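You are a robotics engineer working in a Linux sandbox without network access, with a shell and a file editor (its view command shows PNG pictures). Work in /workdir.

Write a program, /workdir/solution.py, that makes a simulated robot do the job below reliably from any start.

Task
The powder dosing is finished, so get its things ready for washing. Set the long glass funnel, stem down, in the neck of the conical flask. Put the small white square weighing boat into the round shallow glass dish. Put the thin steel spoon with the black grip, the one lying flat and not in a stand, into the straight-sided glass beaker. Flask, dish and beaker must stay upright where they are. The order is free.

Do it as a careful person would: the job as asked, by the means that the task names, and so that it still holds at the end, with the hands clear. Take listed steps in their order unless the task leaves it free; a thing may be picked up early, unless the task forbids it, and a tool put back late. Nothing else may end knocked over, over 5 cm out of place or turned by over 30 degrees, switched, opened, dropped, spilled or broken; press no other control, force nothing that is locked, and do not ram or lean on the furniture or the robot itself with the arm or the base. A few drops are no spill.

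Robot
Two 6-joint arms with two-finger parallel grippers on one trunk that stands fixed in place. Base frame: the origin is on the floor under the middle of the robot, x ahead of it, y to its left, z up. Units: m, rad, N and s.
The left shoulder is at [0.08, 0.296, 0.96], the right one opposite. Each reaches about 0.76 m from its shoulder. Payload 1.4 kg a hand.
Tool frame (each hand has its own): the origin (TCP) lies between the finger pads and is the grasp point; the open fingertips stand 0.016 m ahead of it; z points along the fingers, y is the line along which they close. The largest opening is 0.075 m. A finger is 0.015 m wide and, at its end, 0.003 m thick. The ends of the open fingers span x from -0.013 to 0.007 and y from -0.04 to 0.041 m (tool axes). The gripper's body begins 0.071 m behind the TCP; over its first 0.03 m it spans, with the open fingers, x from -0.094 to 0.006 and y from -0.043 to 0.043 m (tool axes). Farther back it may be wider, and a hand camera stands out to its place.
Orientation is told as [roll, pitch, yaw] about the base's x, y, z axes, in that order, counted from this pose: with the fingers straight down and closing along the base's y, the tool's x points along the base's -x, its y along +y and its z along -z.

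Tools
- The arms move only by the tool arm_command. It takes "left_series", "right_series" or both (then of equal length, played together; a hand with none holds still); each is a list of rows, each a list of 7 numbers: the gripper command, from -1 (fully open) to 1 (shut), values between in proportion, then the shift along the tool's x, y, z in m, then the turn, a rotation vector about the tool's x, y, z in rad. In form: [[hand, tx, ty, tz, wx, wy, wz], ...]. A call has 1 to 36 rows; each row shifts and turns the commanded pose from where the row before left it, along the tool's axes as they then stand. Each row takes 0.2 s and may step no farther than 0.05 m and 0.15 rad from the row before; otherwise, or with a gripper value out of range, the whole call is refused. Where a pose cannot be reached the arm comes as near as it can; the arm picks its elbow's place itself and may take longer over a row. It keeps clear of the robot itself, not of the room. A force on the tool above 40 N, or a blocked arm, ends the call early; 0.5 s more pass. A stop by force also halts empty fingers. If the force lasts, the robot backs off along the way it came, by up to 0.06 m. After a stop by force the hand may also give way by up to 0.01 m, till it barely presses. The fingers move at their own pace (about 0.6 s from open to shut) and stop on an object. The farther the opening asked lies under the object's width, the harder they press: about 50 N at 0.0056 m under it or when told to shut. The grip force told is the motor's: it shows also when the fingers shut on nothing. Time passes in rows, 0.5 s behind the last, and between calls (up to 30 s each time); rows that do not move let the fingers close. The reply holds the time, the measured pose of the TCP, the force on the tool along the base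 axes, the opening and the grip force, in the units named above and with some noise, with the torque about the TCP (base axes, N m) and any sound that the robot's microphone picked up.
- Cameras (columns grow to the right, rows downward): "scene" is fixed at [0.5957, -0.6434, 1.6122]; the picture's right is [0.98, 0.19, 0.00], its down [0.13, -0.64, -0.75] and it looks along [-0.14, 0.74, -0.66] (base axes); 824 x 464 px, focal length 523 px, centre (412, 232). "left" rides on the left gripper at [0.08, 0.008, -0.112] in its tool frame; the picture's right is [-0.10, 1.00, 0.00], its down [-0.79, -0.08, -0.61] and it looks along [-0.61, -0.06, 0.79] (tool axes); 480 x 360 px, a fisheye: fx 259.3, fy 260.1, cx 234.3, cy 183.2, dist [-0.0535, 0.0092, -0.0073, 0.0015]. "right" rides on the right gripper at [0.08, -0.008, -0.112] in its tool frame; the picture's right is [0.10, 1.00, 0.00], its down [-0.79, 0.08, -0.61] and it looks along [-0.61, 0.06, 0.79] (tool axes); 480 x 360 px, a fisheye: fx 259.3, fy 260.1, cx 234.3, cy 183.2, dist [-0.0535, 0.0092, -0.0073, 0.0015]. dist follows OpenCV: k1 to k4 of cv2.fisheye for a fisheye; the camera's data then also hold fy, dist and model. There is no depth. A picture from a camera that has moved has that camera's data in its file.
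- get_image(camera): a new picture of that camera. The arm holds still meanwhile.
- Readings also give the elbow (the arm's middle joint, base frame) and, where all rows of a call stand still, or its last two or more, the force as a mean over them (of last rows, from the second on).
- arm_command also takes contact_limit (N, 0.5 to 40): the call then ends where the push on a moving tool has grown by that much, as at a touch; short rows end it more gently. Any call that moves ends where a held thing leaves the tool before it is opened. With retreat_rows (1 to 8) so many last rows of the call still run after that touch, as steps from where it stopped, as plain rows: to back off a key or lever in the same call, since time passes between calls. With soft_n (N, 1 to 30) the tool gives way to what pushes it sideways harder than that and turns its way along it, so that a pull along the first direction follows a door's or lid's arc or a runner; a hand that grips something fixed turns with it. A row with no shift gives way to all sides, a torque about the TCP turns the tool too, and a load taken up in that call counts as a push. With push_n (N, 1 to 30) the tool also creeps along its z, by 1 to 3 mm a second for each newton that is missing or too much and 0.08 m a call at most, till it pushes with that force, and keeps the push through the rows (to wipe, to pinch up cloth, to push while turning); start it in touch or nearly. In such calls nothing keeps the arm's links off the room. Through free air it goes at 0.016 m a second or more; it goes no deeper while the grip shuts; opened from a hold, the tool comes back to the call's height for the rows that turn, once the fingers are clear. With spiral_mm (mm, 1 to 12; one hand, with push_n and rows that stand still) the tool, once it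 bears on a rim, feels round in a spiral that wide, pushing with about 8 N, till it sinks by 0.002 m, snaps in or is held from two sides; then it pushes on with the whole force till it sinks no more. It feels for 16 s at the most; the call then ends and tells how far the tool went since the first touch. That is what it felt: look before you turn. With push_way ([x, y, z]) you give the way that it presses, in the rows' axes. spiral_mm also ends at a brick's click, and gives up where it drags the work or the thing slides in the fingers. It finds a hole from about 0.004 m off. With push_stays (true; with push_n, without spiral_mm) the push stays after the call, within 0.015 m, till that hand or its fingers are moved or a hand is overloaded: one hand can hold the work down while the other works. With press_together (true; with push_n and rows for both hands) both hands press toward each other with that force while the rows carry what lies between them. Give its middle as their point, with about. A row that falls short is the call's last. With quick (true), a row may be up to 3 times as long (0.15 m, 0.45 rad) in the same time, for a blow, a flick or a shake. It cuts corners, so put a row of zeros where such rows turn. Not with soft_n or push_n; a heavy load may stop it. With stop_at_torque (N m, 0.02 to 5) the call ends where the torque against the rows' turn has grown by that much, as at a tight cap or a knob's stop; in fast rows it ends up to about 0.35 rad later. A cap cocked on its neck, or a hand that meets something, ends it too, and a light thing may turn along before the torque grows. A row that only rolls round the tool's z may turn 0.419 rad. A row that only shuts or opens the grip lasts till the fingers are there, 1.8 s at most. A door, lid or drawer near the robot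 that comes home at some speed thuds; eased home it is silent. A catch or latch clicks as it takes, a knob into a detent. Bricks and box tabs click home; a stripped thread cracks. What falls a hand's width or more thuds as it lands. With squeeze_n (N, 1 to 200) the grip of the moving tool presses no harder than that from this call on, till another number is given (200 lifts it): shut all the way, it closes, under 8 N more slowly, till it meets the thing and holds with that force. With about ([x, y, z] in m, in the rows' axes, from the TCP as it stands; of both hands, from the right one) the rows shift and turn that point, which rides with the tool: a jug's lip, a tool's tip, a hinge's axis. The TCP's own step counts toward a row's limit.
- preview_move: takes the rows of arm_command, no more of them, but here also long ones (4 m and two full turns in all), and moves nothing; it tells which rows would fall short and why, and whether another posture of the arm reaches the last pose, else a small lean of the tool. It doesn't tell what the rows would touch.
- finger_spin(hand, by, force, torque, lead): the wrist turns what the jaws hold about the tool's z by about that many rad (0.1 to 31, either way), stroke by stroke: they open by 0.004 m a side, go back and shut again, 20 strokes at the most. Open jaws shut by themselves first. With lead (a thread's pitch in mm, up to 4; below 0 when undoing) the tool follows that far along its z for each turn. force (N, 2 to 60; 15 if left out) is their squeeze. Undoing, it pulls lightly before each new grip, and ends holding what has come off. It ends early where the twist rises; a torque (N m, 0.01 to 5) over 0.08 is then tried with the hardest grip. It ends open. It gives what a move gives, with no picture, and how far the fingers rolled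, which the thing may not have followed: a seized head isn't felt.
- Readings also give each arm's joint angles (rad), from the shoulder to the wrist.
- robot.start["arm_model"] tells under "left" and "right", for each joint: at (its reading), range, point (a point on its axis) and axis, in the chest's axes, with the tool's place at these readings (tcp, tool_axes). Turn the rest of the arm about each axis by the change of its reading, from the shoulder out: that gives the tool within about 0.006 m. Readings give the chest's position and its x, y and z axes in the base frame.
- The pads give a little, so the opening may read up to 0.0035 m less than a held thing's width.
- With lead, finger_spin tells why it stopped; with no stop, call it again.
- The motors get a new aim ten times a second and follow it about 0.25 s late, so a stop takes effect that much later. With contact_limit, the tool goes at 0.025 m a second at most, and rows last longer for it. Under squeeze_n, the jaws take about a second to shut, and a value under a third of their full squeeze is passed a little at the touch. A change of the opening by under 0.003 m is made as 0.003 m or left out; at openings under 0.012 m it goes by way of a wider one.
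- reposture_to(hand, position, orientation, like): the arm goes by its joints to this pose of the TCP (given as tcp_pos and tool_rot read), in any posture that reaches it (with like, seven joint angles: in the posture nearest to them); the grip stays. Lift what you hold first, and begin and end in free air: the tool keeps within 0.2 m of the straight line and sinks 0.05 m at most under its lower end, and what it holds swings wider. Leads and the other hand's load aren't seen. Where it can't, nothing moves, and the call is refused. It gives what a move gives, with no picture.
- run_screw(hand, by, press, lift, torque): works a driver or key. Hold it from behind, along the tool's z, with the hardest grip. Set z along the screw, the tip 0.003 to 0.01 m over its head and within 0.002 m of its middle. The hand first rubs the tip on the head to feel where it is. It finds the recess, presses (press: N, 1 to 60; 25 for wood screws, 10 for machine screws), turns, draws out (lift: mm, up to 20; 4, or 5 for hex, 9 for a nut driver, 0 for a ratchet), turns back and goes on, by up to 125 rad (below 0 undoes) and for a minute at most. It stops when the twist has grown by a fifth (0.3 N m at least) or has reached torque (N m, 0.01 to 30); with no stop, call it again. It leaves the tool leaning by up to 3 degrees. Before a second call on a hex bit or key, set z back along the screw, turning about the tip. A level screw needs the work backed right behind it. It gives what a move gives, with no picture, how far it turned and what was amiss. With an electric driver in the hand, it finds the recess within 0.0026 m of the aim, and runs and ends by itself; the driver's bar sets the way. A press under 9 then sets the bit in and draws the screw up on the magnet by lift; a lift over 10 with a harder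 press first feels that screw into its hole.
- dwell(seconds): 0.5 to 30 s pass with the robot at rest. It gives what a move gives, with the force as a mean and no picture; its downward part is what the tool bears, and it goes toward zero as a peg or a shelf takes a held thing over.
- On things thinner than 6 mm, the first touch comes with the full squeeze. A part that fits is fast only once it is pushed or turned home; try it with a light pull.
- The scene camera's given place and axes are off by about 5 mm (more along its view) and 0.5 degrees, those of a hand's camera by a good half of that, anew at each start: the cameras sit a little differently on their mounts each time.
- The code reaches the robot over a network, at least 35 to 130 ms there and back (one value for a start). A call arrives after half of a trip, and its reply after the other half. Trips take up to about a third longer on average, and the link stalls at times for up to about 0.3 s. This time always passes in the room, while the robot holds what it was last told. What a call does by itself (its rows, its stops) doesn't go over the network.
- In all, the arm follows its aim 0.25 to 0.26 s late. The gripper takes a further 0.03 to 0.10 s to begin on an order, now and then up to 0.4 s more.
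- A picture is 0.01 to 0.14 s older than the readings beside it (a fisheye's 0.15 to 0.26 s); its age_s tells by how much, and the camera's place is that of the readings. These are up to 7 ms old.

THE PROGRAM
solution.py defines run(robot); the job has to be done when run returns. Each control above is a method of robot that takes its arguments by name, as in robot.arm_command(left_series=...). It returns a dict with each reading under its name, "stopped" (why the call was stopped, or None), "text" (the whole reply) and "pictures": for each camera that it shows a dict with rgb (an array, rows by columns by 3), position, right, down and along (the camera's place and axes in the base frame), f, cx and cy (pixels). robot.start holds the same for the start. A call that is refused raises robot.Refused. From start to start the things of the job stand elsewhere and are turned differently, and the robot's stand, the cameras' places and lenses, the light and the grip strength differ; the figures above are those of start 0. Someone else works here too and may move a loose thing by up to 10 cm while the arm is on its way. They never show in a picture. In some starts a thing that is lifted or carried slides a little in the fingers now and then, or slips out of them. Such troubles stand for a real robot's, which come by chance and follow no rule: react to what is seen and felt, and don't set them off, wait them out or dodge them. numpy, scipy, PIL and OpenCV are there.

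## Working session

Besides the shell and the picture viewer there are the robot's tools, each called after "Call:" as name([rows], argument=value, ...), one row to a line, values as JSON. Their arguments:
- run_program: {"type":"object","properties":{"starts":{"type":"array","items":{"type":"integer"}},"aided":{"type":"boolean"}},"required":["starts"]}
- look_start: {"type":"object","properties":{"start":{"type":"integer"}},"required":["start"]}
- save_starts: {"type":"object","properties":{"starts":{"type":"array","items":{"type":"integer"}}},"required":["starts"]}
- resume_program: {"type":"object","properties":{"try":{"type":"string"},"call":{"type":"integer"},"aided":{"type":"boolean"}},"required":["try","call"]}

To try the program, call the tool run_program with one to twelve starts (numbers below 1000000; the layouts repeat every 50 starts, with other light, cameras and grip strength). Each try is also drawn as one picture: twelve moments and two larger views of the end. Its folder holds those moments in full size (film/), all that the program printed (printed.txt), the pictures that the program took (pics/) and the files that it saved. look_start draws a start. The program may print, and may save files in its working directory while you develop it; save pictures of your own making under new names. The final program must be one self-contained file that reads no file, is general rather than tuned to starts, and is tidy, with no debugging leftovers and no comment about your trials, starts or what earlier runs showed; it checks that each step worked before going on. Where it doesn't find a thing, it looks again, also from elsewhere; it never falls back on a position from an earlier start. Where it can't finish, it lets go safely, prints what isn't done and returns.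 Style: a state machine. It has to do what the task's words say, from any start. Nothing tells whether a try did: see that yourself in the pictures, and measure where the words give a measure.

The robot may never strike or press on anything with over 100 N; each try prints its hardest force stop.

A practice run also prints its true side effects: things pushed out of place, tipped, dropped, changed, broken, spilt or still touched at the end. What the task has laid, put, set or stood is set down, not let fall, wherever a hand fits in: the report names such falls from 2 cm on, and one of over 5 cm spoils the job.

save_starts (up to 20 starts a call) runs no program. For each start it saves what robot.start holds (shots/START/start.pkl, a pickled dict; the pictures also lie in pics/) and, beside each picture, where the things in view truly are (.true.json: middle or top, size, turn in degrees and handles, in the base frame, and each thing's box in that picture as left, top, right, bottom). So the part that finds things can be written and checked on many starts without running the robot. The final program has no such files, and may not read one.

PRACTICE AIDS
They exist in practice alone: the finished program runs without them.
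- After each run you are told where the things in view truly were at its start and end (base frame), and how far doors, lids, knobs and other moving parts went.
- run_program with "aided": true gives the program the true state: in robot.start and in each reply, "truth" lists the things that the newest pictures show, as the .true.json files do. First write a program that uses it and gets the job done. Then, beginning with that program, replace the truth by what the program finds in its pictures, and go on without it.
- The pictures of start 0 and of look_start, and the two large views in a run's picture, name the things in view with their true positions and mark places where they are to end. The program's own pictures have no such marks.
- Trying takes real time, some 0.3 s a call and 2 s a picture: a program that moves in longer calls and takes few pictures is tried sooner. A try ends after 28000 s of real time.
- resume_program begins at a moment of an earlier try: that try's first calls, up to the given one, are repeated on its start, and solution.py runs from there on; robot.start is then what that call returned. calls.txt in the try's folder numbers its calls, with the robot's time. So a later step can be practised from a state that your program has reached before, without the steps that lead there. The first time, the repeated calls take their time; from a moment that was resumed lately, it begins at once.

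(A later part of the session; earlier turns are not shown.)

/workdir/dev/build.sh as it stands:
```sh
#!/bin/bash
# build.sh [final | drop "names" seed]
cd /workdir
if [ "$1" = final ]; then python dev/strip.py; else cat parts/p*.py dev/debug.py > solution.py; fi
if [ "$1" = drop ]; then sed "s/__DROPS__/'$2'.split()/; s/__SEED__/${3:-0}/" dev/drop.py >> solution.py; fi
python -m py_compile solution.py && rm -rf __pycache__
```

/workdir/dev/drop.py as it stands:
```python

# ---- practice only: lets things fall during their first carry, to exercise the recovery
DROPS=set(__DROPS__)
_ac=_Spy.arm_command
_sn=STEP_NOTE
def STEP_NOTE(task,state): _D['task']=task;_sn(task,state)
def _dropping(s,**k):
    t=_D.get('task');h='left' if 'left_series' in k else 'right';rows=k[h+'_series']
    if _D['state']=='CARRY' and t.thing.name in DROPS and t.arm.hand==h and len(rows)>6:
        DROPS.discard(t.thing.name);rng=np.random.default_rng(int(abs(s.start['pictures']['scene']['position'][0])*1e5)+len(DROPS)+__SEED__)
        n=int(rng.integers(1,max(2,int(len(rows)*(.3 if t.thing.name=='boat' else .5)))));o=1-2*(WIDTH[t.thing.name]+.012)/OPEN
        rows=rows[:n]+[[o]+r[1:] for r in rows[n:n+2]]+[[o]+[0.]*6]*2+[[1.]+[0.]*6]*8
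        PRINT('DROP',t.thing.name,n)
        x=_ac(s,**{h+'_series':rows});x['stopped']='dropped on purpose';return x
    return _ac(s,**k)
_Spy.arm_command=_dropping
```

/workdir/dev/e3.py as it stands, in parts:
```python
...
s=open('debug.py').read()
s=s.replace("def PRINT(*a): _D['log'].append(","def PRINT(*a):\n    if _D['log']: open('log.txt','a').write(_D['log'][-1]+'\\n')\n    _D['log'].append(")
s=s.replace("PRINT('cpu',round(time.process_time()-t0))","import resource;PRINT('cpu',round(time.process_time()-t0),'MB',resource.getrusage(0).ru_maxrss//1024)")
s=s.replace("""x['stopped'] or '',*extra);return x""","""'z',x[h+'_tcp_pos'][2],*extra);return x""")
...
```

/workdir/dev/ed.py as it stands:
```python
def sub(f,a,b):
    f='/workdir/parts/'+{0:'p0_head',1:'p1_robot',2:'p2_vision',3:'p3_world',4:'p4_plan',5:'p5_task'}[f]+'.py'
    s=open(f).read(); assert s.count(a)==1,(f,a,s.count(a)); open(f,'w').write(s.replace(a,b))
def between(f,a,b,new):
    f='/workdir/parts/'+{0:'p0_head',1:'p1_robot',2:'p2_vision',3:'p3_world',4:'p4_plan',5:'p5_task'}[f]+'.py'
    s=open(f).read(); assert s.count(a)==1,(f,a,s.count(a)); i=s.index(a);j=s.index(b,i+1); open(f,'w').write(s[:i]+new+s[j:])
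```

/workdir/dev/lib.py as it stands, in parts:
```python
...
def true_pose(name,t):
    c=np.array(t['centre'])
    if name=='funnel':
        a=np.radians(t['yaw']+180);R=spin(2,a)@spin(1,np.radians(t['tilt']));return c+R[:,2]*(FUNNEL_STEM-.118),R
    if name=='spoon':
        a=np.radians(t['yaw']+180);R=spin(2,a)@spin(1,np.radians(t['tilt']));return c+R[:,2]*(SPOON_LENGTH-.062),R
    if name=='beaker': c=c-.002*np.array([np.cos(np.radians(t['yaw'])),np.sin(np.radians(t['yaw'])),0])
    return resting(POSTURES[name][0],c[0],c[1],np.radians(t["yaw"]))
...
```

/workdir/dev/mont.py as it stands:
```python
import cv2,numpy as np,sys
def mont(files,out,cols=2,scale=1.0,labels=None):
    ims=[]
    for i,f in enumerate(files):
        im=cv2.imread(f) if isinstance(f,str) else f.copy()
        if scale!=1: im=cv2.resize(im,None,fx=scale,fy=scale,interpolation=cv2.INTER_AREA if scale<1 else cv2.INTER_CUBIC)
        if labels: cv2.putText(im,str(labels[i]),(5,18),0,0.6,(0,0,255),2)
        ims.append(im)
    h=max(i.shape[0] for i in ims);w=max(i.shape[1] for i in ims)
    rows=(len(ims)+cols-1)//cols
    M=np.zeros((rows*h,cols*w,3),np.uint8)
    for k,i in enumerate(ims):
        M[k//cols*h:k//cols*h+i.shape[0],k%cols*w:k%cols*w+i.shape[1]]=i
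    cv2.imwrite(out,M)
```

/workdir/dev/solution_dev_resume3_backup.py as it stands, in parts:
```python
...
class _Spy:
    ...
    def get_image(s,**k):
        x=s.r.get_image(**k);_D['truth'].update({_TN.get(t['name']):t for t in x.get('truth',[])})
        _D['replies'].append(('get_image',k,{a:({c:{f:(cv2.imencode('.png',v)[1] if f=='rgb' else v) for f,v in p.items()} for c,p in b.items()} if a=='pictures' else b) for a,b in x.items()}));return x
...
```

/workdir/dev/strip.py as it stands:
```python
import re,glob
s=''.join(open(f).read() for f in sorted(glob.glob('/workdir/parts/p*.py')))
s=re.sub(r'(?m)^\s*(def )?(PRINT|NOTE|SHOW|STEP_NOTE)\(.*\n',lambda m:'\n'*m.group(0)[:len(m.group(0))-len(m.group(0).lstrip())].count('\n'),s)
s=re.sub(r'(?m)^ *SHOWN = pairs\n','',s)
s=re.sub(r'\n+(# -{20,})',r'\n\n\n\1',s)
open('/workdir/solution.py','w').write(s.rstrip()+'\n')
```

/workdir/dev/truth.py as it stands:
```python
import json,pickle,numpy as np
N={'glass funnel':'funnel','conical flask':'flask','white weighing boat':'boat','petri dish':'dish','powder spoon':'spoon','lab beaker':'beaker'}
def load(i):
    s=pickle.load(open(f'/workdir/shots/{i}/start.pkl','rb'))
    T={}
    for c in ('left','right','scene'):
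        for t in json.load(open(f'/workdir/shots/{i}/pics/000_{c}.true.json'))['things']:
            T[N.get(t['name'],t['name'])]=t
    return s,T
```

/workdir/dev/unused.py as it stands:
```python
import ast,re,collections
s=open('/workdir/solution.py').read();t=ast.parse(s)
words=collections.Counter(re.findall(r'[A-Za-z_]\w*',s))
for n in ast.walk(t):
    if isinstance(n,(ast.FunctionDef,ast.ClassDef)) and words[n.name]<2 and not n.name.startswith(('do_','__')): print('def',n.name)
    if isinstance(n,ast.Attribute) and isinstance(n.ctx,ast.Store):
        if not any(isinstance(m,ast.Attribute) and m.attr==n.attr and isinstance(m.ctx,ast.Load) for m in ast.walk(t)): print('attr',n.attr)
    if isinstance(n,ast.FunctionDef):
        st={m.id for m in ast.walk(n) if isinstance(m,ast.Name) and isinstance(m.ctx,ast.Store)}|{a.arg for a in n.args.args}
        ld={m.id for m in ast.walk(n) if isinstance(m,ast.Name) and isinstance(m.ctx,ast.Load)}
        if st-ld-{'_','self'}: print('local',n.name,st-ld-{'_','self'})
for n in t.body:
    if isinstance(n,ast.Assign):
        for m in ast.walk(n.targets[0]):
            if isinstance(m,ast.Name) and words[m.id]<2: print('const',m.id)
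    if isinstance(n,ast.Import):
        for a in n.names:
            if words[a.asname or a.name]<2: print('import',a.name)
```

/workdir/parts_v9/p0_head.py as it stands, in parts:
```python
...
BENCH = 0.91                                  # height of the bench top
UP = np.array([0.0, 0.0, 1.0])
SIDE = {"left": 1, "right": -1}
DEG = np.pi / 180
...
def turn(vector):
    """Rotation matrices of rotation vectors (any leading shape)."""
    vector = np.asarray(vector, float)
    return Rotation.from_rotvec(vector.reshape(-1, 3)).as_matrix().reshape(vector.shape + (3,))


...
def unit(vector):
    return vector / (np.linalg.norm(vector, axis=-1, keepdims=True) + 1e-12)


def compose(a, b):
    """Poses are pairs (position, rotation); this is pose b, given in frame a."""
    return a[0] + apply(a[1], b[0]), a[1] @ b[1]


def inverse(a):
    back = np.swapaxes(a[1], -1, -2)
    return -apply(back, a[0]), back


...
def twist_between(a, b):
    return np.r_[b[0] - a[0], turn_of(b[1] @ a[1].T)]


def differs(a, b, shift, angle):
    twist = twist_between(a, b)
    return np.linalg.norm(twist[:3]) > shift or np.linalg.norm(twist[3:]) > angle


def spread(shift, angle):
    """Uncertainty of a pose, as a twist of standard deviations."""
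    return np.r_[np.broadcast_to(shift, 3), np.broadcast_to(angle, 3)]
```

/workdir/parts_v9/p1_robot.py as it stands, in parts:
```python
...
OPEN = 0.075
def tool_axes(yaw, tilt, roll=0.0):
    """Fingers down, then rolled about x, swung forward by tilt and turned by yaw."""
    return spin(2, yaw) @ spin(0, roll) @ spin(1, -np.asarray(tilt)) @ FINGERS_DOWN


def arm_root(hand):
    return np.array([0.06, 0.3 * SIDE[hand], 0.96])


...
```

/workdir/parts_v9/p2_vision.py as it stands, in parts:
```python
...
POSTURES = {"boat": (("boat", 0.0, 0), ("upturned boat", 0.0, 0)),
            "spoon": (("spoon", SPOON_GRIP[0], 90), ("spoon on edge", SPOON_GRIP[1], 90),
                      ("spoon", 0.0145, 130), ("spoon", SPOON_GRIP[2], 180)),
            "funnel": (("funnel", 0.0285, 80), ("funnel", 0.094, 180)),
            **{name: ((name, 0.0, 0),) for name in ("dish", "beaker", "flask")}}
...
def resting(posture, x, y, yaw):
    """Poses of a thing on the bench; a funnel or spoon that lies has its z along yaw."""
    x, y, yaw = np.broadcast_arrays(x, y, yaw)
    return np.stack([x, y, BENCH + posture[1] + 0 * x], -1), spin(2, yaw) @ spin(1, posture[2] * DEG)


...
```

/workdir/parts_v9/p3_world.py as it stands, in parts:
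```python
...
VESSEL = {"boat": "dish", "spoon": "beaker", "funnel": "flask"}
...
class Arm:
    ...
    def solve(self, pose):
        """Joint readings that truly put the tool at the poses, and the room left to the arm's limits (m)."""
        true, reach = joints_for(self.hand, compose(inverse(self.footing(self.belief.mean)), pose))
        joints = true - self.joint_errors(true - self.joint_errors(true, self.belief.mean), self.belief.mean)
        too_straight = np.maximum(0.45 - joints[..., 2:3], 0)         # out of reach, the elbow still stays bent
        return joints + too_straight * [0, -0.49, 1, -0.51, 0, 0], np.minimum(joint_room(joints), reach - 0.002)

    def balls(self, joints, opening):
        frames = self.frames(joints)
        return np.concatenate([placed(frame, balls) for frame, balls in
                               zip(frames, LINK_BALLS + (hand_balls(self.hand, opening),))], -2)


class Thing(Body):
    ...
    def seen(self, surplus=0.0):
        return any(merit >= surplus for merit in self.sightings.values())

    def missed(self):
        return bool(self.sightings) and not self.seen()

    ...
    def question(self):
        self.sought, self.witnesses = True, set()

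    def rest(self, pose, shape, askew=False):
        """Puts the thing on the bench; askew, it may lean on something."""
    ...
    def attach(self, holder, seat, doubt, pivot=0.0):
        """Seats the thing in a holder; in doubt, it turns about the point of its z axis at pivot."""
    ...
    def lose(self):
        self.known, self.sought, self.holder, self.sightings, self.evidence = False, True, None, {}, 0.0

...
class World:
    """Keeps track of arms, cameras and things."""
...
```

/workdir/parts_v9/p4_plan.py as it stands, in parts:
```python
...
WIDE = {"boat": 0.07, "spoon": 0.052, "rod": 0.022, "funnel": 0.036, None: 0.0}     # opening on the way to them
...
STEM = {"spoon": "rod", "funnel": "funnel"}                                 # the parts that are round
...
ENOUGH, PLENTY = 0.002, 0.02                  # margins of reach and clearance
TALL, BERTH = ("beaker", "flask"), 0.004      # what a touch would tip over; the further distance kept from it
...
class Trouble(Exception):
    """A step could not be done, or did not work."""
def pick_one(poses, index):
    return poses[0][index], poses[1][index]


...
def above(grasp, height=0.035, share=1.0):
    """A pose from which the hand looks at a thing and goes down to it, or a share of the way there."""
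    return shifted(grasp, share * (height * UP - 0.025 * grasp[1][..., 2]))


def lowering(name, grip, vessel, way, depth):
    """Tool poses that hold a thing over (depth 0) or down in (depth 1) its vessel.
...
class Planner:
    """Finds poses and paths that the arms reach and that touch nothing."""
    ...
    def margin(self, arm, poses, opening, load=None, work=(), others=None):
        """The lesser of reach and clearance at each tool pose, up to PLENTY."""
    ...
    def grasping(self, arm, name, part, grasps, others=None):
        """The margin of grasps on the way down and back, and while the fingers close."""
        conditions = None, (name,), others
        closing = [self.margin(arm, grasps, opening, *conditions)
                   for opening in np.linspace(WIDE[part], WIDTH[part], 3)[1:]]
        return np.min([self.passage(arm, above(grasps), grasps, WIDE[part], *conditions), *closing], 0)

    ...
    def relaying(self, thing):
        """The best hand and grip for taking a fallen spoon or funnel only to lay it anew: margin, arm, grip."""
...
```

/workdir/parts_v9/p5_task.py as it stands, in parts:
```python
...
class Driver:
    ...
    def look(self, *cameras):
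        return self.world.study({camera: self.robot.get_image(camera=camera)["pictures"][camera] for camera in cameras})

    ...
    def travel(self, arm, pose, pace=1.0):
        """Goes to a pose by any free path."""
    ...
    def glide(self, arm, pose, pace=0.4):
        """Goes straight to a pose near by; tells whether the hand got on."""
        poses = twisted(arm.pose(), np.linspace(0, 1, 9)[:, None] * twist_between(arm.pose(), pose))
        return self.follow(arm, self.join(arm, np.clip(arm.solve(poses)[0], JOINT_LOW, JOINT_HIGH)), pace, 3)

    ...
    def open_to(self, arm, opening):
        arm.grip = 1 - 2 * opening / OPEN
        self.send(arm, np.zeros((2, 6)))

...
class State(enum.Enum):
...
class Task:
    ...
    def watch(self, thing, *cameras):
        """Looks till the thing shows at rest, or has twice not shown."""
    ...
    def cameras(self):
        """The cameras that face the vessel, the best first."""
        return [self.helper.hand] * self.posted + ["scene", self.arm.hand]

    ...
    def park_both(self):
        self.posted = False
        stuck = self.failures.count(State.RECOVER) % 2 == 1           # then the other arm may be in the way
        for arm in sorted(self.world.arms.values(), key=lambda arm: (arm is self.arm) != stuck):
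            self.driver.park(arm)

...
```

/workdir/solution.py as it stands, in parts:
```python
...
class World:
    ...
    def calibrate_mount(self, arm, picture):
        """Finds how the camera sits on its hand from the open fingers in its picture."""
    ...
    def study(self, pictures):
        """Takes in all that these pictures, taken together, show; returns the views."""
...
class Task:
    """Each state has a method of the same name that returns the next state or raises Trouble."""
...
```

```bash
cd /workdir/dev; cat > e_.py <<'EOF'
from ed import sub
sub(4,'''    def taking(self, name, pose):''','''    def hovering(self, arm, grasp, opening):
        """A pose high over a grasp, with the fingers swung forward as far as the wrist needs; or None."""
        position, axes = above(grasp, 0.09)
        swings = np.arange(0, 41, 5)[:, None] * DEG * unit(np.cross(position - arm_root(arm.hand), UP))
        poses = position + 0 * swings, turn(swings) @ axes
        free = self.margin(arm, poses, opening) >= 0.01
        return pick_one(poses, free.argmax()) if free.any() else None

    def taking(self, name, pose):''')
sub(5,'''        for height in (0.09, 0.035):
            pose = above(self.grasp_pose(), height)
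            if height > 0.05 and self.planner.margin(arm, pose, wide) < 0.01:
                continue
            if height < 0.05 or self.planner.margin(arm, pose, OPEN) < 0.015:
                self.driver.open_to(arm, wide)
            self.driver.travel(arm, pose)
            self.watch(thing, "scene", arm.hand)
            if not thing.seen():
                thing.lose()
                raise Trouble(f"the {thing.name} is not there")
            if differs(planned, self.grasp_pose(), 0.025, 10 * DEG):
                return State.CHOOSE
''','''        for low in (False, True):
            pose = above(self.grasp_pose()) if low else self.planner.hovering(arm, planned, wide)
            if pose is None:
                continue
            if low or self.planner.margin(arm, pose, OPEN) < 0.015:
                self.driver.open_to(arm, wide)
            self.driver.travel(arm, pose)
            self.watch(thing, "scene", arm.hand)
            if not thing.seen() and (low or thing.missed()):
                thing.lose()
                raise Trouble(f"the {thing.name} is not there")
            self.check_glass()
            if differs(planned, self.grasp_pose(), 0.025, 10 * DEG) \\
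                    or self.part and self.planner.grasping(arm, thing.name, self.part, self.grasp_pose()) < -2 * ENOUGH:
                return State.CHOOSE
''')
sub(5,'''        if self.planner.grasping(arm, thing.name, self.part, self.grasp_pose()) < -2 * ENOUGH:
            return State.CHOOSE
        for share''','''        for share''')
sub(5,'''    def grasp_pose(self):''','''    def check_glass(self):
        """Makes sure that the tall glass near the hand still stands where it was."""
        near = [each for each in map(self.world.things.get, TALL)
                if each.known and not differs(each.pose(), self.grasp_pose(), 0.2, np.pi)]
        if self.posted and not all(each.seen() for each in near):
            self.driver.look(*self.cameras())
        for each in near:
            if each.missed() and self.setbacks[self.thing] < 4:
                each.question()
                raise Trouble(f"the {each.name} is not where it was")

    def grasp_pose(self):''')
sub(5,'''                self.driver.glide(arm, above(arm.pose()))
        self.park_both()
''','''                self.driver.glide(arm, above(arm.pose()))
        if failed is State.APPROACH and any(self.world.things[name].sought for name in TALL):
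            self.driver.glide(arm, above(arm.pose(), max(BENCH + 0.12 - arm.pose()[0][2], 0)))
        self.park_both()
''')
sub(5,'''            if margin < ENOUGH and thing.fallen and name in STEM:''','''            if margin < (ENOUGH if thing.fallen else -ENOUGH) and name in STEM:''')
EOF
python e_.py; cat > t64.py <<'EOF'
"""hover poses on all layouts; the moved beaker of layout 49"""
from lib import *
for i in range(50):
    start,T=load(i);W=World(type('r',(),{'start':start}));P=Planner(W)
    for a in W.arms.values(): a.joints=a.solve((np.array([0.3,0.3*SIDE[a.hand],1.12]),tool_axes(0.0,35*DEG)))[0]
    for n,t in W.things.items(): t.rest(true_pose(n,T[n]),n)
    row=[]
    for n in VESSEL:
        t=W.things[n];m,arm,grip,way=P.taking(n,t.pose());g=compose(t.pose(),grip);h=P.hovering(arm,g,WIDE[n])
        if h is None: row.append((n,None));continue
        b=arm.balls(arm.solve(h)[0],WIDE[n])
        row.append((n,round(np.linalg.norm(twist_between(g,h)[3:])/DEG),round(np.degrees(np.arccos(-h[1][2,2]))),round(float((b[:,2]-b[:,3])[12:].min()),3)))
        v=W.things[VESSEL[n]];t.attach(v,compose(inverse(v.pose()),compose(lowering(n,grip,v.pose()[0],way,1),inverse(grip))),spread(.001,.01))
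    print(i,row)
for n,t in W.things.items(): t.rest(true_pose(n,T[n]),n)
for x,y in((.452,-.19),(.46,-.195),(.445,-.2),(.47,-.2)):
    W.things['beaker'].rest(resting(POSTURES['beaker'][0],x,y,0),'beaker');s=W.things['spoon']
    r=P.taking('spoon',s.pose());q=P.relaying(s);print(x,y,r[0],r[1] and r[1].hand,q[0],q[1] and q[1].hand)
EOF
python t64.py
```

```text
0 [('boat', 0, 32, 1.027), ('spoon', 10, 40, 1.027), ('funnel', 10, 39, 1.03)]
1 [('boat', 0, 36, 1.026), ('spoon', 5, 30, 1.028), ('funnel', 5, 34, 1.029)]
2 [('boat', 0, 32, 1.027), ('spoon', 10, 29, 1.029), ('funnel', 10, 35, 1.03)]
3 [('boat', 0, 40, 1.025), ('spoon', 10, 29, 1.029), ('funnel', 10, 35, 1.03)]
4 [('boat', 0, 32, 1.027), ('spoon', 10, 40, 1.027), ('funnel', 10, 39, 1.03)]
5 [('boat', 0, 36, 1.026), ('spoon', 10, 35, 1.029), ('funnel', 5, 44, 1.023)]
6 [('boat', 0, 36, 1.026), ('spoon', 10, 29, 1.029), ('funnel', 10, 35, 1.03)]
7 [('boat', 0, 32, 1.027), ('spoon', 5, 26, 1.03), ('funnel', 5, 34, 1.029)]
8 [('boat', 0, 48, 1.023), ('spoon', 5, 29, 1.03), ('funnel', 10, 35, 1.03)]
9 [('boat', 0, 36, 1.026), ('spoon', 0, 30, 1.029), ('funnel', 10, 35, 1.03)]
10 [('boat', 0, 44, 1.024), ('spoon', 5, 27, 1.029), ('funnel', 5, 34, 1.029)]
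11 [('boat', 0, 32, 1.027), ('spoon', 10, 34, 1.031), ('funnel', 10, 39, 1.03)]
12 [('boat', 0, 40, 1.025), ('spoon', 5, 27, 1.03), ('funnel', 5, 34, 1.029)]
13 [('boat', 0, 48, 1.023), ('spoon', 10, 35, 1.029), ('funnel', 5, 44, 1.023)]
14 [('boat', 0, 32, 1.027), ('spoon', 10, 32, 1.029), ('funnel', 0, 30, 1.034)]
15 [('boat', 0, 32, 1.027), ('spoon', 10, 37, 1.029), ('funnel', 10, 39, 1.03)]
16 [('boat', 0, 44, 1.024), ('spoon', 5, 29, 1.03), ('funnel', 10, 35, 1.03)]
17 [('boat', 0, 48, 1.023), ('spoon', 0, 33, 1.028), ('funnel', 5, 44, 1.023)]
18 [('boat', 0, 32, 1.027), ('spoon', 10, 32, 1.029), ('funnel', 5, 30, 1.035)]
19 [('boat', 0, 44, 1.024), ('spoon', 5, 23, 1.03), ('funnel', 10, 35, 1.03)]
20 [('boat', 0, 36, 1.026), ('spoon', 10, 41, 1.028), ('funnel', 10, 39, 1.03)]
21 [('boat', 0, 32, 1.027), ('spoon', 10, 35, 1.029), ('funnel', 5, 44, 1.023)]
22 [('boat', 0, 44, 1.024), ('spoon', 10, 33, 1.03), ('funnel', 5, 34, 1.029)]
23 [('boat', 0, 36, 1.026), ('spoon', 5, 26, 1.03), ('funnel', 10, 35, 1.03)]
24 [('boat', 0, 36, 1.026), ('spoon', 10, 37, 1.029), ('funnel', 5, 47, 1.023)]
25 [('boat', 0, 40, 1.025), ('spoon', 10, 39, 1.028), ('funnel', 10, 39, 1.03)]
26 [('boat', 0, 40, 1.025), ('spoon', 10, 40, 1.027), ('funnel', 10, 39, 1.03)]
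27 [('boat', 0, 40, 1.025), ('spoon', 10, 35, 1.03), ('funnel', 5, 44, 1.023)]
28 [('boat', 0, 32, 1.027), ('spoon', 10, 35, 1.029), ('funnel', 5, 44, 1.023)]
29 [('boat', 0, 44, 1.024), ('spoon', 0, 31, 1.028), ('funnel', 10, 35, 1.03)]
30 [('boat', 0, 36, 1.026), ('spoon', 5, 29, 1.03), ('funnel', 10, 35, 1.03)]
31 [('boat', 0, 32, 1.027), ('spoon', 10, 40, 1.027), ('funnel', 10, 39, 1.03)]
32 [('boat', 0, 48, 1.023), ('spoon', 10, 34, 1.031), ('funnel', 5, 30, 1.035)]
33 [('boat', 0, 52, 1.021), ('spoon', 10, 28, 1.03), ('funnel', 5, 34, 1.029)]
34 [('boat', 0, 32, 1.027), ('spoon', 0, 27, 1.029), ('funnel', 10, 35, 1.03)]
35 [('boat', 0, 32, 1.027), ('spoon', 5, 29, 1.03), ('funnel', 10, 35, 1.03)]
36 [('boat', 0, 44, 1.024), ('spoon', 10, 34, 1.03), ('funnel', 5, 44, 1.023)]
37 [('boat', 0, 44, 1.024), ('spoon', 0, 28, 1.028), ('funnel', 5, 34, 1.029)]
38 [('boat', 0, 32, 1.027), ('spoon', 5, 23, 1.031), ('funnel', 10, 35, 1.03)]
39 [('boat', 0, 32, 1.027), ('spoon', 10, 29, 1.029), ('funnel', 10, 35, 1.03)]
40 [('boat', 0, 40, 1.025), ('spoon', 10, 32, 1.029), ('funnel', 5, 30, 1.035)]
41 [('boat', 0, 32, 1.027), ('spoon', 5, 29, 1.03), ('funnel', 5, 41, 1.024)]
42 [('boat', 0, 32, 1.027), ('spoon', 5, 29, 1.03), ('funnel', 10, 35, 1.03)]
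43 [('boat', 0, 44, 1.024), ('spoon', 0, 28, 1.028), ('funnel', 10, 35, 1.03)]
44 [('boat', 0, 32, 1.027), ('spoon', 5, 34, 1.029), ('funnel', 10, 35, 1.03)]
45 [('boat', 0, 32, 1.027), ('spoon', 10, 35, 1.029), ('funnel', 5, 44, 1.023)]
46 [('boat', 0, 32, 1.027), ('spoon', 5, 29, 1.03), ('funnel', 10, 35, 1.03)]
47 [('boat', 0, 32, 1.027), ('spoon', 10, 28, 1.03), ('funnel', 5, 34, 1.029)]
48 [('boat', 0, 32, 1.027), ('spoon', 10, 34, 1.03), ('funnel', 5, 44, 1.023)]
49 [('boat', 0, 40, 1.025), ('spoon', 10, 35, 1.03), ('funnel', 10, 35, 1.03)]
0.452 -0.19 0.0025993916885652113 right -inf None
0.46 -0.195 -0.004227867784207939 right -inf None
0.445 -0.2 0.00826870910134827 right -0.00039886036491185715 right
0.47 -0.2 -inf None 0.0018785526527262597 right
```

```bash
cd /workdir; dev/build.sh; cd dev; python smoke.py 162 | tail -4
```

```text
The boat is in the dish.
The spoon is in the beaker.
The funnel is in the flask.
162 t 117 elbow 0.69 real 7
```

Call:
run_program(starts=[549], aided=false)

```text
start 549: the program ran to its end; ended at 314 s after 162 calls; force stops 0; side effects: none; picture: runs/058_start549/film.png
truly, at the start (base frame, m): glass funnel middle [0.495, 0.05, 0.934], turned 180.0 degrees; conical flask middle [0.623, -0.121, 0.982], turned 178.0 degrees; white weighing boat middle [0.496, 0.191, 0.915], turned 89.0 degrees; petri dish middle [0.656, 0.153, 0.917], turned 91.0 degrees; powder spoon middle [0.46, -0.15, 0.924], turned -179.0 degrees; lab beaker middle [0.535, -0.241, 0.957], turned -124.0 degrees; balance power key middle [0.677, 0.295, 0.959], slid to -0.0 (shut 0.0, open 0.002); balance front door middle [0.642, 0.47, 1.099], slid to 0.0 (shut 0.0, open 0.16)
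truly, at the end (base frame, m): glass funnel middle [0.622, -0.117, 1.029], turned 162.0 degrees; conical flask middle [0.623, -0.117, 0.982], turned 176.0 degrees; white weighing boat middle [0.662, 0.154, 0.919], turned 41.0 degrees; petri dish middle [0.656, 0.153, 0.917], turned 91.0 degrees; powder spoon middle [0.532, -0.243, 0.972], turned -170.0 degrees; lab beaker middle [0.535, -0.241, 0.957], turned -124.0 degrees; balance front door middle [0.642, 0.47, 1.099], slid to 0.0 (shut 0.0, open 0.16); acrylic cabinet door middle [0.708, -0.332, 1.163], turned to 0.0 degrees (shut 0.0, open 100.0)
truly, parts that move: balance power key slides from 0 (shut) to 2 (open) mm: -0 at the start, -0 to -0 on the way, -0 at the end; balance front door slides from 0 (shut) to 160 (open) mm: 0 at the start, 0 to 0 on the way, 0 at the end; acrylic cabinet door turns from 0 (shut) to 100 (open) degrees: 0 at the start, 0 to 0 on the way, 0 at the end; weighing pan slides from 0 (shut) to 3 (open) mm: 0 at the start, 0 to 0 on the way, 0 at the end; balance far door slides from 0 (shut) to 160 (open) mm: 0 at the start, 0 to 0 on the way, 0 at the end; lower acrylic tray slides from 0 (shut) to 170 (open) mm: 0 at the start, 0 to 0 on the way, 0 at the end; middle acrylic tray slides from 0 (shut) to 170 (open) mm: 0 at the start, 0 to 0 on the way, 0 at the end; balance tare key slides from 0 (shut) to 2 (open) mm: -0 at the start, -0 to -0 on the way, -0 at the end
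Could not bring the thing over its vessel: the left arm stopped: stopped in row 12 (left hand): the held thing left the tool; the commanded pose is now the measured one
The boat is in the dish.
The spoon is in the beaker.
The funnel is in the flask.
```

```bash
cd /workdir; grep -A22 '^spoon ' runs/058_start549/log.txt | cut -c1-150 | head -40; cat > dev/resume4.py <<'EOF'

# ---- practice only: begins at a survey of a resumed try, with the boat done
_spy_init=_Spy.__init__
def _resumed(s,r):
    _spy_init(s,r);pics={}
    for c in ('scene','left','right'):
        x=r.get_image(camera=c);pics[c]=x['pictures'][c]
    s.start={**r.start,'pictures':pics}
_Spy.__init__=_resumed
def _raise(self):
    W=self.world;P=self.robot.start['pictures']
    self.done.add('boat');del W.things['boat'];del VESSEL['boat'];self.done.clear()
    W.study({'scene':P['scene']})
    for arm in W.arms.values(): W.calibrate_mount(arm,P[arm.hand])
    return State.SURVEY
Task.do_raise=_raise
EOF
dev/build.sh; cat dev/resume4.py >> solution.py; python -m py_compile solution.py && rm -rf __pycache__
```

```text
spoon 0.0117 right
== PREPARE call 33
v16 scene bea .56 fun .56 fla .58 dis .64 spo .59 boa .62 |
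   l 21 d324.6 t 63.7 o 0.0751 0.0 z 1.0919 short 1 304 
v17 left bea .36 fun .50(.3) fla .35 spo .61 |
== APPROACH call 36
   r 2 d0.0 t 65.2 o 0.0521 0.0 z 1.1264
   r 15 d264.0 t 68.8 o 0.0521 0.0 z 1.0536 short 10 262 
v18 scene bea .52(.6) fun .56 fla .59 dis .65 spo .58 boa .62 |
v19 right bea .50 fun .51(.9) fla .53(.8) dis .33 spo .57(.7) boa .28,.27 |
   r 2 d0.0 t 70.7 o 0.0521 0.1 z 1.0536
   r 11 d54.0 t 73.6 o 0.0521 0.1 z 0.9968 short 3 58 
v20 scene bea .48(.5) fun .56 fla .58 dis .65 spo .52(.7) boa .62 |
v21 right bea .46 fun .48(.8) fla .55(.4) dis .24,.23,.08? spo .54(.8) boa .25 |
== GRASP call 44
   r 7 d23.6 t 76.7 o 0.0521 0.0 z 0.9675 short 3 30  miss [ 2.8 -0.1 -1.6 -0.3 -0.3 -0.3]
v22 right bea .33(.8),.30(.8),.32? fun .45(.7) fla .52(.3) dis .22,.19,.06? spo .55(.9) boa .35 |
   r 6 d17.9 t 79.0 o 0.0521 0.1 z 0.9469 short 1 21  miss [-0.3 -0.3 -0.9 -0.1  0.2  0.2]
    cand boat right 0.38 [0.621 0.177] {'r': 0.31}
v23 right bea .36(.7) fun .39(.7) fla .44(.3) dis .10,.08? spo .53(.9) boa .34,.10?,.02?,.38F,.31TAKEN,.52 |
   r 4 d6.2 t 81.3 o 0.0521 0.0 z 0.9415 short 2 4  miss [ 0.2  0.4  1.7  0.3 -0.2 -0.1]
   r 4 d4.6 t 82.7 o 0.0521 0.1 z 0.939 short 2 4  miss [-1.2 -0.6 -1.5 -0.3  0.1 -0.2]
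   r 4 d5.3 t 84.0 o 0.0521 0.0 z 0.9449 short 5 7  miss [ 1.8  0.5  4.2  0.3 -0.5  0.1]
```

Call:
resume_program(try="056_start549", call=39, aided=false)

```text
start 549: the program ran to its end; ended at 256 s after 122 calls; force stops 0; side effects: none; picture: runs/059_start549/film.png
truly, at the start (base frame, m): glass funnel middle [0.495, 0.05, 0.934], turned 180.0 degrees; conical flask middle [0.623, -0.121, 0.982], turned 178.0 degrees; white weighing boat middle [0.496, 0.191, 0.915], turned 89.0 degrees; petri dish middle [0.656, 0.153, 0.917], turned 91.0 degrees; powder spoon middle [0.46, -0.15, 0.924], turned -179.0 degrees; lab beaker middle [0.535, -0.241, 0.957], turned -124.0 degrees; balance power key middle [0.677, 0.295, 0.959], slid to -0.0 (shut 0.0, open 0.002); balance front door middle [0.642, 0.47, 1.099], slid to 0.0 (shut 0.0, open 0.16)
truly, at the end (base frame, m): glass funnel middle [0.625, -0.125, 1.031], turned 144.0 degrees; conical flask middle [0.623, -0.121, 0.982], turned 178.0 degrees; white weighing boat middle [0.656, 0.155, 0.919], turned 76.0 degrees; petri dish middle [0.656, 0.153, 0.917], turned 91.0 degrees; powder spoon middle [0.443, -0.221, 0.971], turned 175.0 degrees; lab beaker middle [0.447, -0.218, 0.957], turned -123.0 degrees; balance front door middle [0.642, 0.47, 1.099], slid to 0.0 (shut 0.0, open 0.16); acrylic cabinet door middle [0.708, -0.332, 1.163], turned to 0.0 degrees (shut 0.0, open 100.0)
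truly, parts that move: balance power key slides from 0 (shut) to 2 (open) mm: -0 at the start, -0 to -0 on the way, -0 at the end; balance front door slides from 0 (shut) to 160 (open) mm: 0 at the start, 0 to 0 on the way, 0 at the end; acrylic cabinet door turns from 0 (shut) to 100 (open) degrees: 0 at the start, 0 to 0 on the way, 0 at the end; weighing pan slides from 0 (shut) to 3 (open) mm: 0 at the start, 0 to 0 on the way, 0 at the end; balance far door slides from 0 (shut) to 160 (open) mm: 0 at the start, 0 to 0 on the way, 0 at the end; lower acrylic tray slides from 0 (shut) to 170 (open) mm: 0 at the start, 0 to 0 on the way, 0 at the end; middle acrylic tray slides from 0 (shut) to 170 (open) mm: 0 at the start, 0 to 0 on the way, 0 at the end; balance tare key slides from 0 (shut) to 2 (open) mm: -0 at the start, -0 to -0 on the way, -0 at the end
Could not take hold of the thing: the fingers did not close on the funnel as planned
The spoon is in the beaker.
The funnel is in the flask.
```

```bash
cd /workdir; cp solution_final_v3.py solution.py; cut -c1-170 runs/059_start549/log.txt | grep -v '^    cand' | head -125
```

```text
== RAISE call 0
v0 scene bea .55F,.33TAKEN,.55 fun .56F,.34TAKEN,.56 fla .58F,.36TAKEN,.58 dis .64F,.37TAKEN,.64 spo .58F,.20TAKEN,.58 |
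== SURVEY call 0
v1 scene bea .56 fun .56 fla .58 dis .64 spo .58 |
v2 left bea .28 fun .50 fla .34 dis .39(.9),.36(.9) spo .53 |
v3 right bea .45 fun .50 fla .54(.4) dis .21,.22,.12? spo .57 |
== CHOOSE call 3
spoon 0.0177 right
== PREPARE call 3
v4 scene bea .56 fun .57 fla .59 dis .64 spo .59 |
   l 21 d317.8 t 70.0 o 0.0745 0.2 z 1.097 short 3 298 
v5 left bea .36 fun .51(.3) fla .43 spo .62 |
== APPROACH call 6
   r 15 d265.4 t 74.0 o 0.0751 0.0 z 1.0741 short 8 263 
v6 scene bea .48(.7) fun .56 fla .59 dis .66 spo .58 |
v7 right bea .53 fun .53(.8) fla .54 dis .36 spo .64(.5) |
   r 2 d0.0 t 76.1 o 0.0521 0.0 z 1.0739
   r 7 d80.1 t 78.1 o 0.0521 0.0 z 0.9989 short 6 77 
v8 scene bea -.02(.5),.13? fun .56 fla .58 dis .65 spo .54(.4) |
v9 right bea .01,.43F,.22TAKEN,.44(.8) fun .46(.7) fla .53(.4) dis .26,.07? spo .54(.9) |
== GRASP call 13
   r 7 d23.1 t 81.2 o 0.0521 0.0 z 0.9693 short 2 31  miss [ 1.   0.8 -1.8 -0.  -0.  -0.3]
v10 right bea .40(.5) fun .43(.7) fla .50(.3) dis .20,.04? spo .55(.9) |
   r 6 d19.1 t 83.4 o 0.0521 0.0 z 0.9493 short 1 21  miss [ 1.  -0.1  0.5  0.  -0.4  0.1]
v11 right bea .38(.5) fun .37(.7) fla .44(.3) dis .11,.04? spo .56(.9) |
   r 4 d6.7 t 85.2 o 0.0521 0.1 z 0.9447 short 2 5  miss [-0.6 -0.5  1.7  0.2 -0.1 -0.1]
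   r 4 d4.6 t 86.6 o 0.0521 0.0 z 0.9447 short 1 1  miss [-0.5  0.5  0.9  0.2 -0.   0.1]
   settled [-0.4  0.5  0.9]
   r 8 d0.0 t 89.8 o 0.0338 21.2 z 0.9457
== LIFT call 20
   r 9 d44.1 t 92.1 o 0.0319 24.7 z 0.9881 short 0 44  miss [-0.3 -0.1  0.3  0.3  0.1 -0.1]
== CARRY call 21
0.0179 [0.196 0.384 0.5  ]
   r 30 d250.8 t 98.9 o 0.0319 24.2 z 1.1791 short 4 208 
== ALIGN call 22
v12 left bea .50 fun -.04(.3),-.03(.3),.49(.3) fla .43 spo .57(.7) |
v13 scene bea .54 fun .00(.0),.56F,.62TAKEN,.56 fla .58 dis .66 spo .52(.7) |
v14 right |
   r 6 d22.4 t 102.4 o 0.0319 25.0 z 1.1581 short 2 22  miss [ 0.8 -1.5  1.2 -0.1 -0.  -0.1]
   settled [ 0.8 -1.8  1.2]
v15 left bea .53 fun .50(.3) fla .44 spo .61(.7) |
v16 scene bea .54 fun .57 fla .59 dis .66 spo .49(.7) |
v17 right fla .33(.3),.34(.3) |
== LOWER call 29
   r 9 d44.8 t 106.6 o 0.0319 24.3 z 1.1157 short 2 44  miss [-1.3  0.9  1.2  0.1 -0.4 -0.1]
v18 left bea .52 fun .50(.3) fla .43 spo .60(.7) |
   r 9 d56.3 t 109.3 o 0.0319 24.5 z 1.0629 short 4 53  miss [ 1.2  1.4 -3.7  0.1  0.6  0.2]
v19 left bea .53 fun .52(.3) fla .44 spo .59(.6) |
   r 5 d12.9 t 111.3 o 0.0313 21.7 z 1.051 short 2 14  miss [ 0.7 -1.1 -0.9  0.1  0.2 -0. ]
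   settled [ 0.2 -0.8 -0.8]
== RELEASE call 34
   r 2 d0.0 t 112.4 o 0.0502 0.0 z 1.0517
   r 11 d66.6 t 115.2 o 0.0502 0.1 z 1.0773 short 4 67  miss [-1.3  0.2  4.3  0.1 -0.7 -0.1]
== CHECK call 36
v20 left bea .41 fun .51(.3) fla .44 spo .60 |
v21 scene bea .50 fun .56 fla .58 dis .65 spo .50 |
v22 right bea .39(.6),.01gain fun .39(.8) fla .29(.5) dis .22,.23,.02? spo .50(.7) |
{'left': np.float64(0.3500828843762951), 'scene': np.float64(0.24553805774278215), 'right': np.float64(0.24831271091113616)} [0.0049 0.0158 0.1055]
== CHOOSE call 39
   l 21 d315.0 t 121.7 o 0.0745 0.1 z 1.1247 short 3 296 
   r 18 d107.4 t 125.9 o 0.0502 0.1 z 1.126 short 4 111 
   r 2 d0.0 t 127.1 o 0.0751 0.1 z 1.126
funnel 0.0153 left
== PREPARE call 42
v23 scene bea .50 fun .58 fla .59 dis .65 spo .49 |
   r 18 d197.2 t 132.8 o 0.0751 0.0 z 1.1377 short 3 204 
v24 right fun .47 fla .43(.6) dis .17,.16,.08? spo .53(.3) |
== APPROACH call 45
   l 18 d320.1 t 137.5 o 0.0745 0.2 z 1.0596 short 4 313 
v25 scene bea .50 fun .55(.7) fla .60 dis .66 spo .50 |
v26 left bea .42(.6) fun .41(.8) fla .31 dis .34,.40 spo .55(.7) |
   l 2 d0.0 t 142.4 o 0.0346 0.1 z 1.0579
   l 5 d58.8 t 144.0 o 0.0346 0.1 z 1.0046 short 4 54 
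v27 scene bea .50 fun .56(.7) fla .59 dis .65 spo .50 |
v28 left bea .51(.3) fun .39(.6) fla .34 dis .39(.6),.38(.6) |
== GRASP call 52
   l 7 d37.1 t 147.5 o 0.0346 0.0 z 0.9715 short 1 35  miss [-0.7 -0.5 -1.3  0.2  0.1 -0.1]
v29 left fun .36(.5) fla .33,.33? dis .39(.3) |
   l 6 d21.8 t 149.6 o 0.0346 0.0 z 0.9466 short 3 25  miss [-1.  -0.1 -3.   0.   0.2  0.1]
v30 left fun .36(.4) fla .31,.31? |
   l 4 d3.5 t 151.3 o 0.0346 0.0 z 0.9451 short 3 1  miss [0.4 0.2 2.4 0.1 0.  0.1]
   l 4 d0.4 t 152.7 o 0.0346 0.1 z 0.9401 short 3 5  miss [-0.9 -0.  -2.7  0.1  0.4 -0. ]
   l 4 d7.2 t 154.0 o 0.0346 0.1 z 0.9415 short 2 1  miss [-0.1 -0.6 -2.2 -0.   0.2 -0. ]
   settled [-0.1 -0.7 -2.2]
   l 8 d0.0 t 157.2 o 0.0132 23.7 z 0.9416
TROUBLE the fingers did not close on the funnel as planned
== RECOVER call 60
   l 2 d0.0 t 158.4 o 0.0362 0.0 z 0.9417
   l 10 d63.5 t 160.9 o 0.0362 0.0 z 0.9998 short 2 59  miss [-1.4  0.7  0.5  0.1  0.2 -0.3]
   r 17 d198.1 t 164.9 o 0.0751 0.1 z 1.1308 short 1 205 
   l 19 d334.3 t 169.3 o 0.0362 0.0 z 1.1219 short 2 333 
   l 2 d0.0 t 170.6 o 0.0751 0.0 z 1.1218
== SURVEY call 65
v31 scene bea .50 fun .56 fla .58 dis .64 spo .50 |
v32 left fun .49 fla .34 dis .33(.9) bea .52(.3) |
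v33 right bea .41 fun .49 fla .40(.5) dis .14,.15,.09? spo .34 |
== CHOOSE call 68
funnel 0.0153 left
== PREPARE call 68
v34 scene bea .50 fun .57 fla .59 dis .65 spo .49 |
   r 17 d201.1 t 178.2 o 0.0751 0.0 z 1.1341 short 3 205 
v35 right fun .46 fla .45(.6) dis .18,.07? spo .51(.3) |
== APPROACH call 71
   l 18 d324.8 t 182.9 o 0.0751 0.2 z 1.0593 short 6 321 
v36 scene bea .51 fun .55(.7) fla .59 dis .66 spo .50 |
v37 left bea .41(.6) fun .41(.8) fla .37 dis .40(.7) spo .53(.7) |
   l 2 d0.0 t 187.0 o 0.0359 0.0 z 1.0595
   l 5 d62.5 t 188.6 o 0.0359 0.1 z 0.9986 short 4 61 
v38 scene bea .51 fun .55(.6) fla .59 dis .65 spo .50 |
v39 left bea .47(.3) fun .36(.6) fla .38 dis .44(.5) |
== GRASP call 78
   l 7 d28.1 t 191.8 o 0.0359 0.1 z 0.9694 short 2 30  miss [-0.7  0.5 -2.1  0.2  0.2 -0.1]
v40 left fun .34(.5) fla .35 dis .37(.3),.04? |
   l 6 d20.7 t 193.9 o 0.0359 0.0 z 0.9507 short 1 20  miss [-1.  -0.6  0.9  0.  -0.1 -0.2]
v41 left fun .34(.5),.21?,.09? fla .33,.32,.32? |
   l 4 d6.8 t 197.2 o 0.0359 0.2 z 0.9459 short 2 5  miss [ 0.1  0.4  2.1 -0.  -0.2  0.2]
   l 4 d2.2 t 198.6 o 0.0359 0.1 z 0.943 short 0 3  miss [-0.3 -0.2 -0.5 -0.1 -0.  -0.2]
   settled [-0.3 -0.2 -0.5]
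   l 8 d0.0 t 202.2 o 0.0122 27.0 z 0.9411
== LIFT call 85
   l 9 d56.5 t 204.5 o 0.0122 26.5 z 0.9826 short 3 43  miss [-1.   2.1 -1.4  0.4  1.   0.3]
== CARRY call 86
0.0147 [-0.6564  0.      0.    ]
   l 30 d183.9 t 211.6 o 0.0122 26.6 z 1.2058 short 4 269 
   l 14 d128.0 t 215.0 o 0.0095 25.6 z 1.2347 short 5 127 
```

View /workdir/runs/059_start549/film.png

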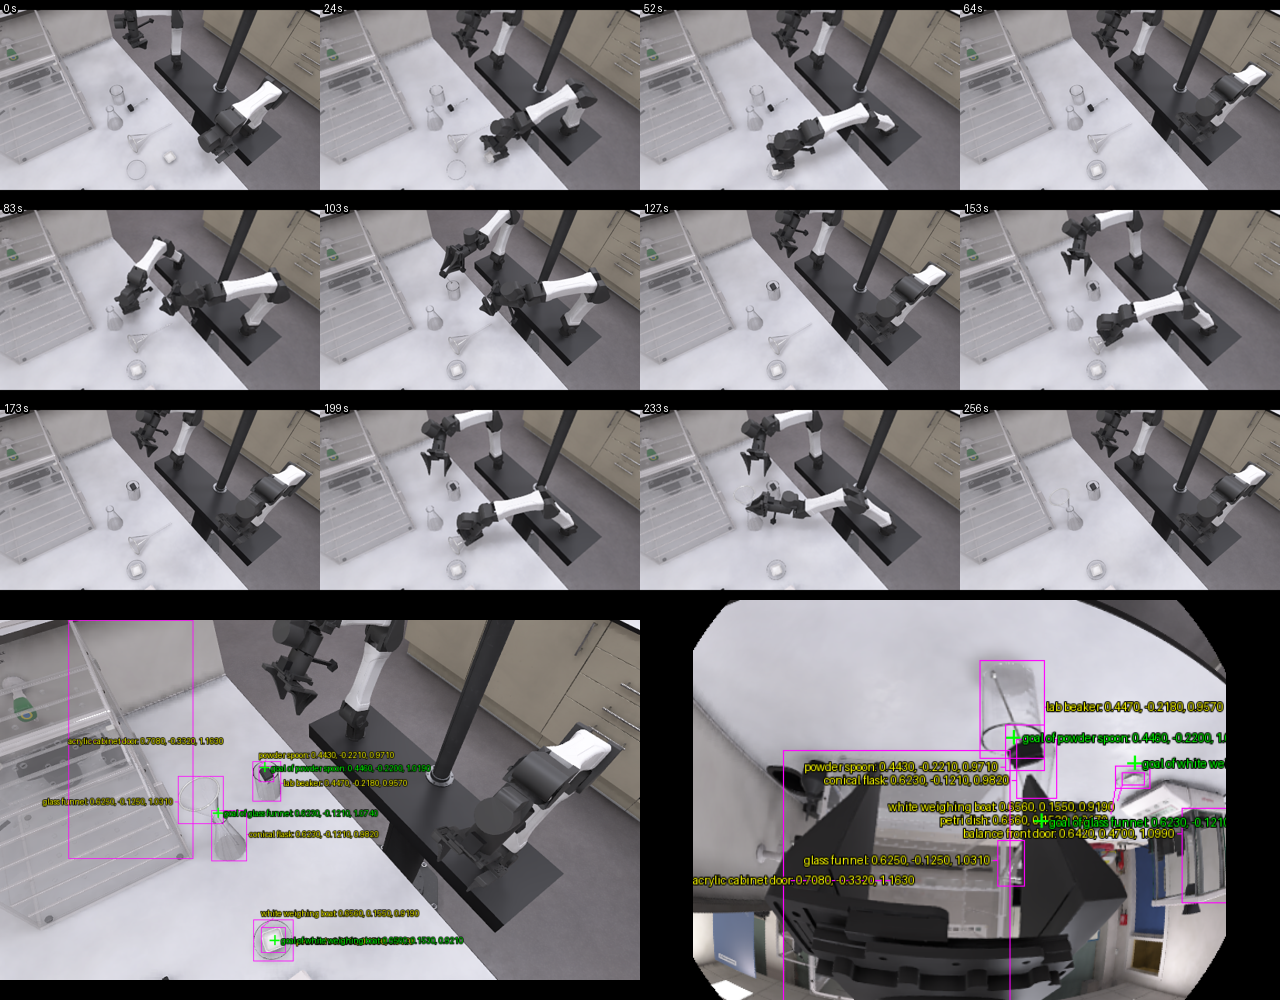

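```bash
cd /workdir; rm -rf parts_v10; cp -r parts parts_v10; dev/build.sh final; awk 'length>120' solution.py; cd dev; python unused.py; python smoke.py 162 | tail -4; cd ..; cp solution.py solution_final_v4.py; md5sum solution.py; diff solution_final_v3.py solution.py; grep -n 'PRINT\|NOTE\|SHOW\|open(' solution.py
```

```text
The boat is in the dish.
The spoon is in the beaker.
The funnel is in the flask.
162 t 117 elbow 0.69 real 5
35dfac2025b5fbd5c80a357b3841bb7e  solution.py
1109a1110,1117
>     def hovering(self, arm, grasp, opening):
>         """A pose high over a grasp, with the fingers swung forward as far as the wrist needs; or None."""
>         position, axes = above(grasp, 0.09)
>         swings = np.arange(0, 41, 5)[:, None] * DEG * unit(np.cross(position - arm_root(arm.hand), UP))
>         poses = position + 0 * swings, turn(swings) @ axes
>         free = self.margin(arm, poses, opening) >= 0.01
>         return pick_one(poses, free.argmax()) if free.any() else None
> 
1409a1418,1428
>     def check_glass(self):
>         """Makes sure that the tall glass near the hand still stands where it was."""
>         near = [each for each in map(self.world.things.get, TALL)
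>                 if each.known and not differs(each.pose(), self.grasp_pose(), 0.2, np.pi)]
>         if self.posted and not all(each.seen() for each in near):
>             self.driver.look(*self.cameras())
>         for each in near:
>             if each.missed() and self.setbacks[self.thing] < 4:
>                 each.question()
>                 raise Trouble(f"the {each.name} is not where it was")
> 
1495c1514
<             if margin < ENOUGH and thing.fallen and name in STEM:
---
>             if margin < (ENOUGH if thing.fallen else -ENOUGH) and name in STEM:
1526,1528c1545,1547
<         for height in (0.09, 0.035):
<             pose = above(self.grasp_pose(), height)
<             if height > 0.05 and self.planner.margin(arm, pose, wide) < 0.01:
---
>         for low in (False, True):
>             pose = above(self.grasp_pose()) if low else self.planner.hovering(arm, planned, wide)
>             if pose is None:
1530c1549
<             if height < 0.05 or self.planner.margin(arm, pose, OPEN) < 0.015:
---
>             if low or self.planner.margin(arm, pose, OPEN) < 0.015:
1534c1553
<             if not thing.seen():
---
>             if not thing.seen() and (low or thing.missed()):
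1537c1556,1558
<             if differs(planned, self.grasp_pose(), 0.025, 10 * DEG):
---
>             self.check_glass()
>             if differs(planned, self.grasp_pose(), 0.025, 10 * DEG) \
>                     or self.part and self.planner.grasping(arm, thing.name, self.part, self.grasp_pose()) < -2 * ENOUGH:
1546,1547d1566
<         if self.planner.grasping(arm, thing.name, self.part, self.grasp_pose()) < -2 * ENOUGH:
<             return State.CHOOSE
1701a1721,1722
>         if failed is State.APPROACH and any(self.world.things[name].sought for name in TALL):
>             self.driver.glide(arm, above(arm.pose(), max(BENCH + 0.12 - arm.pose()[0][2], 0)))
```

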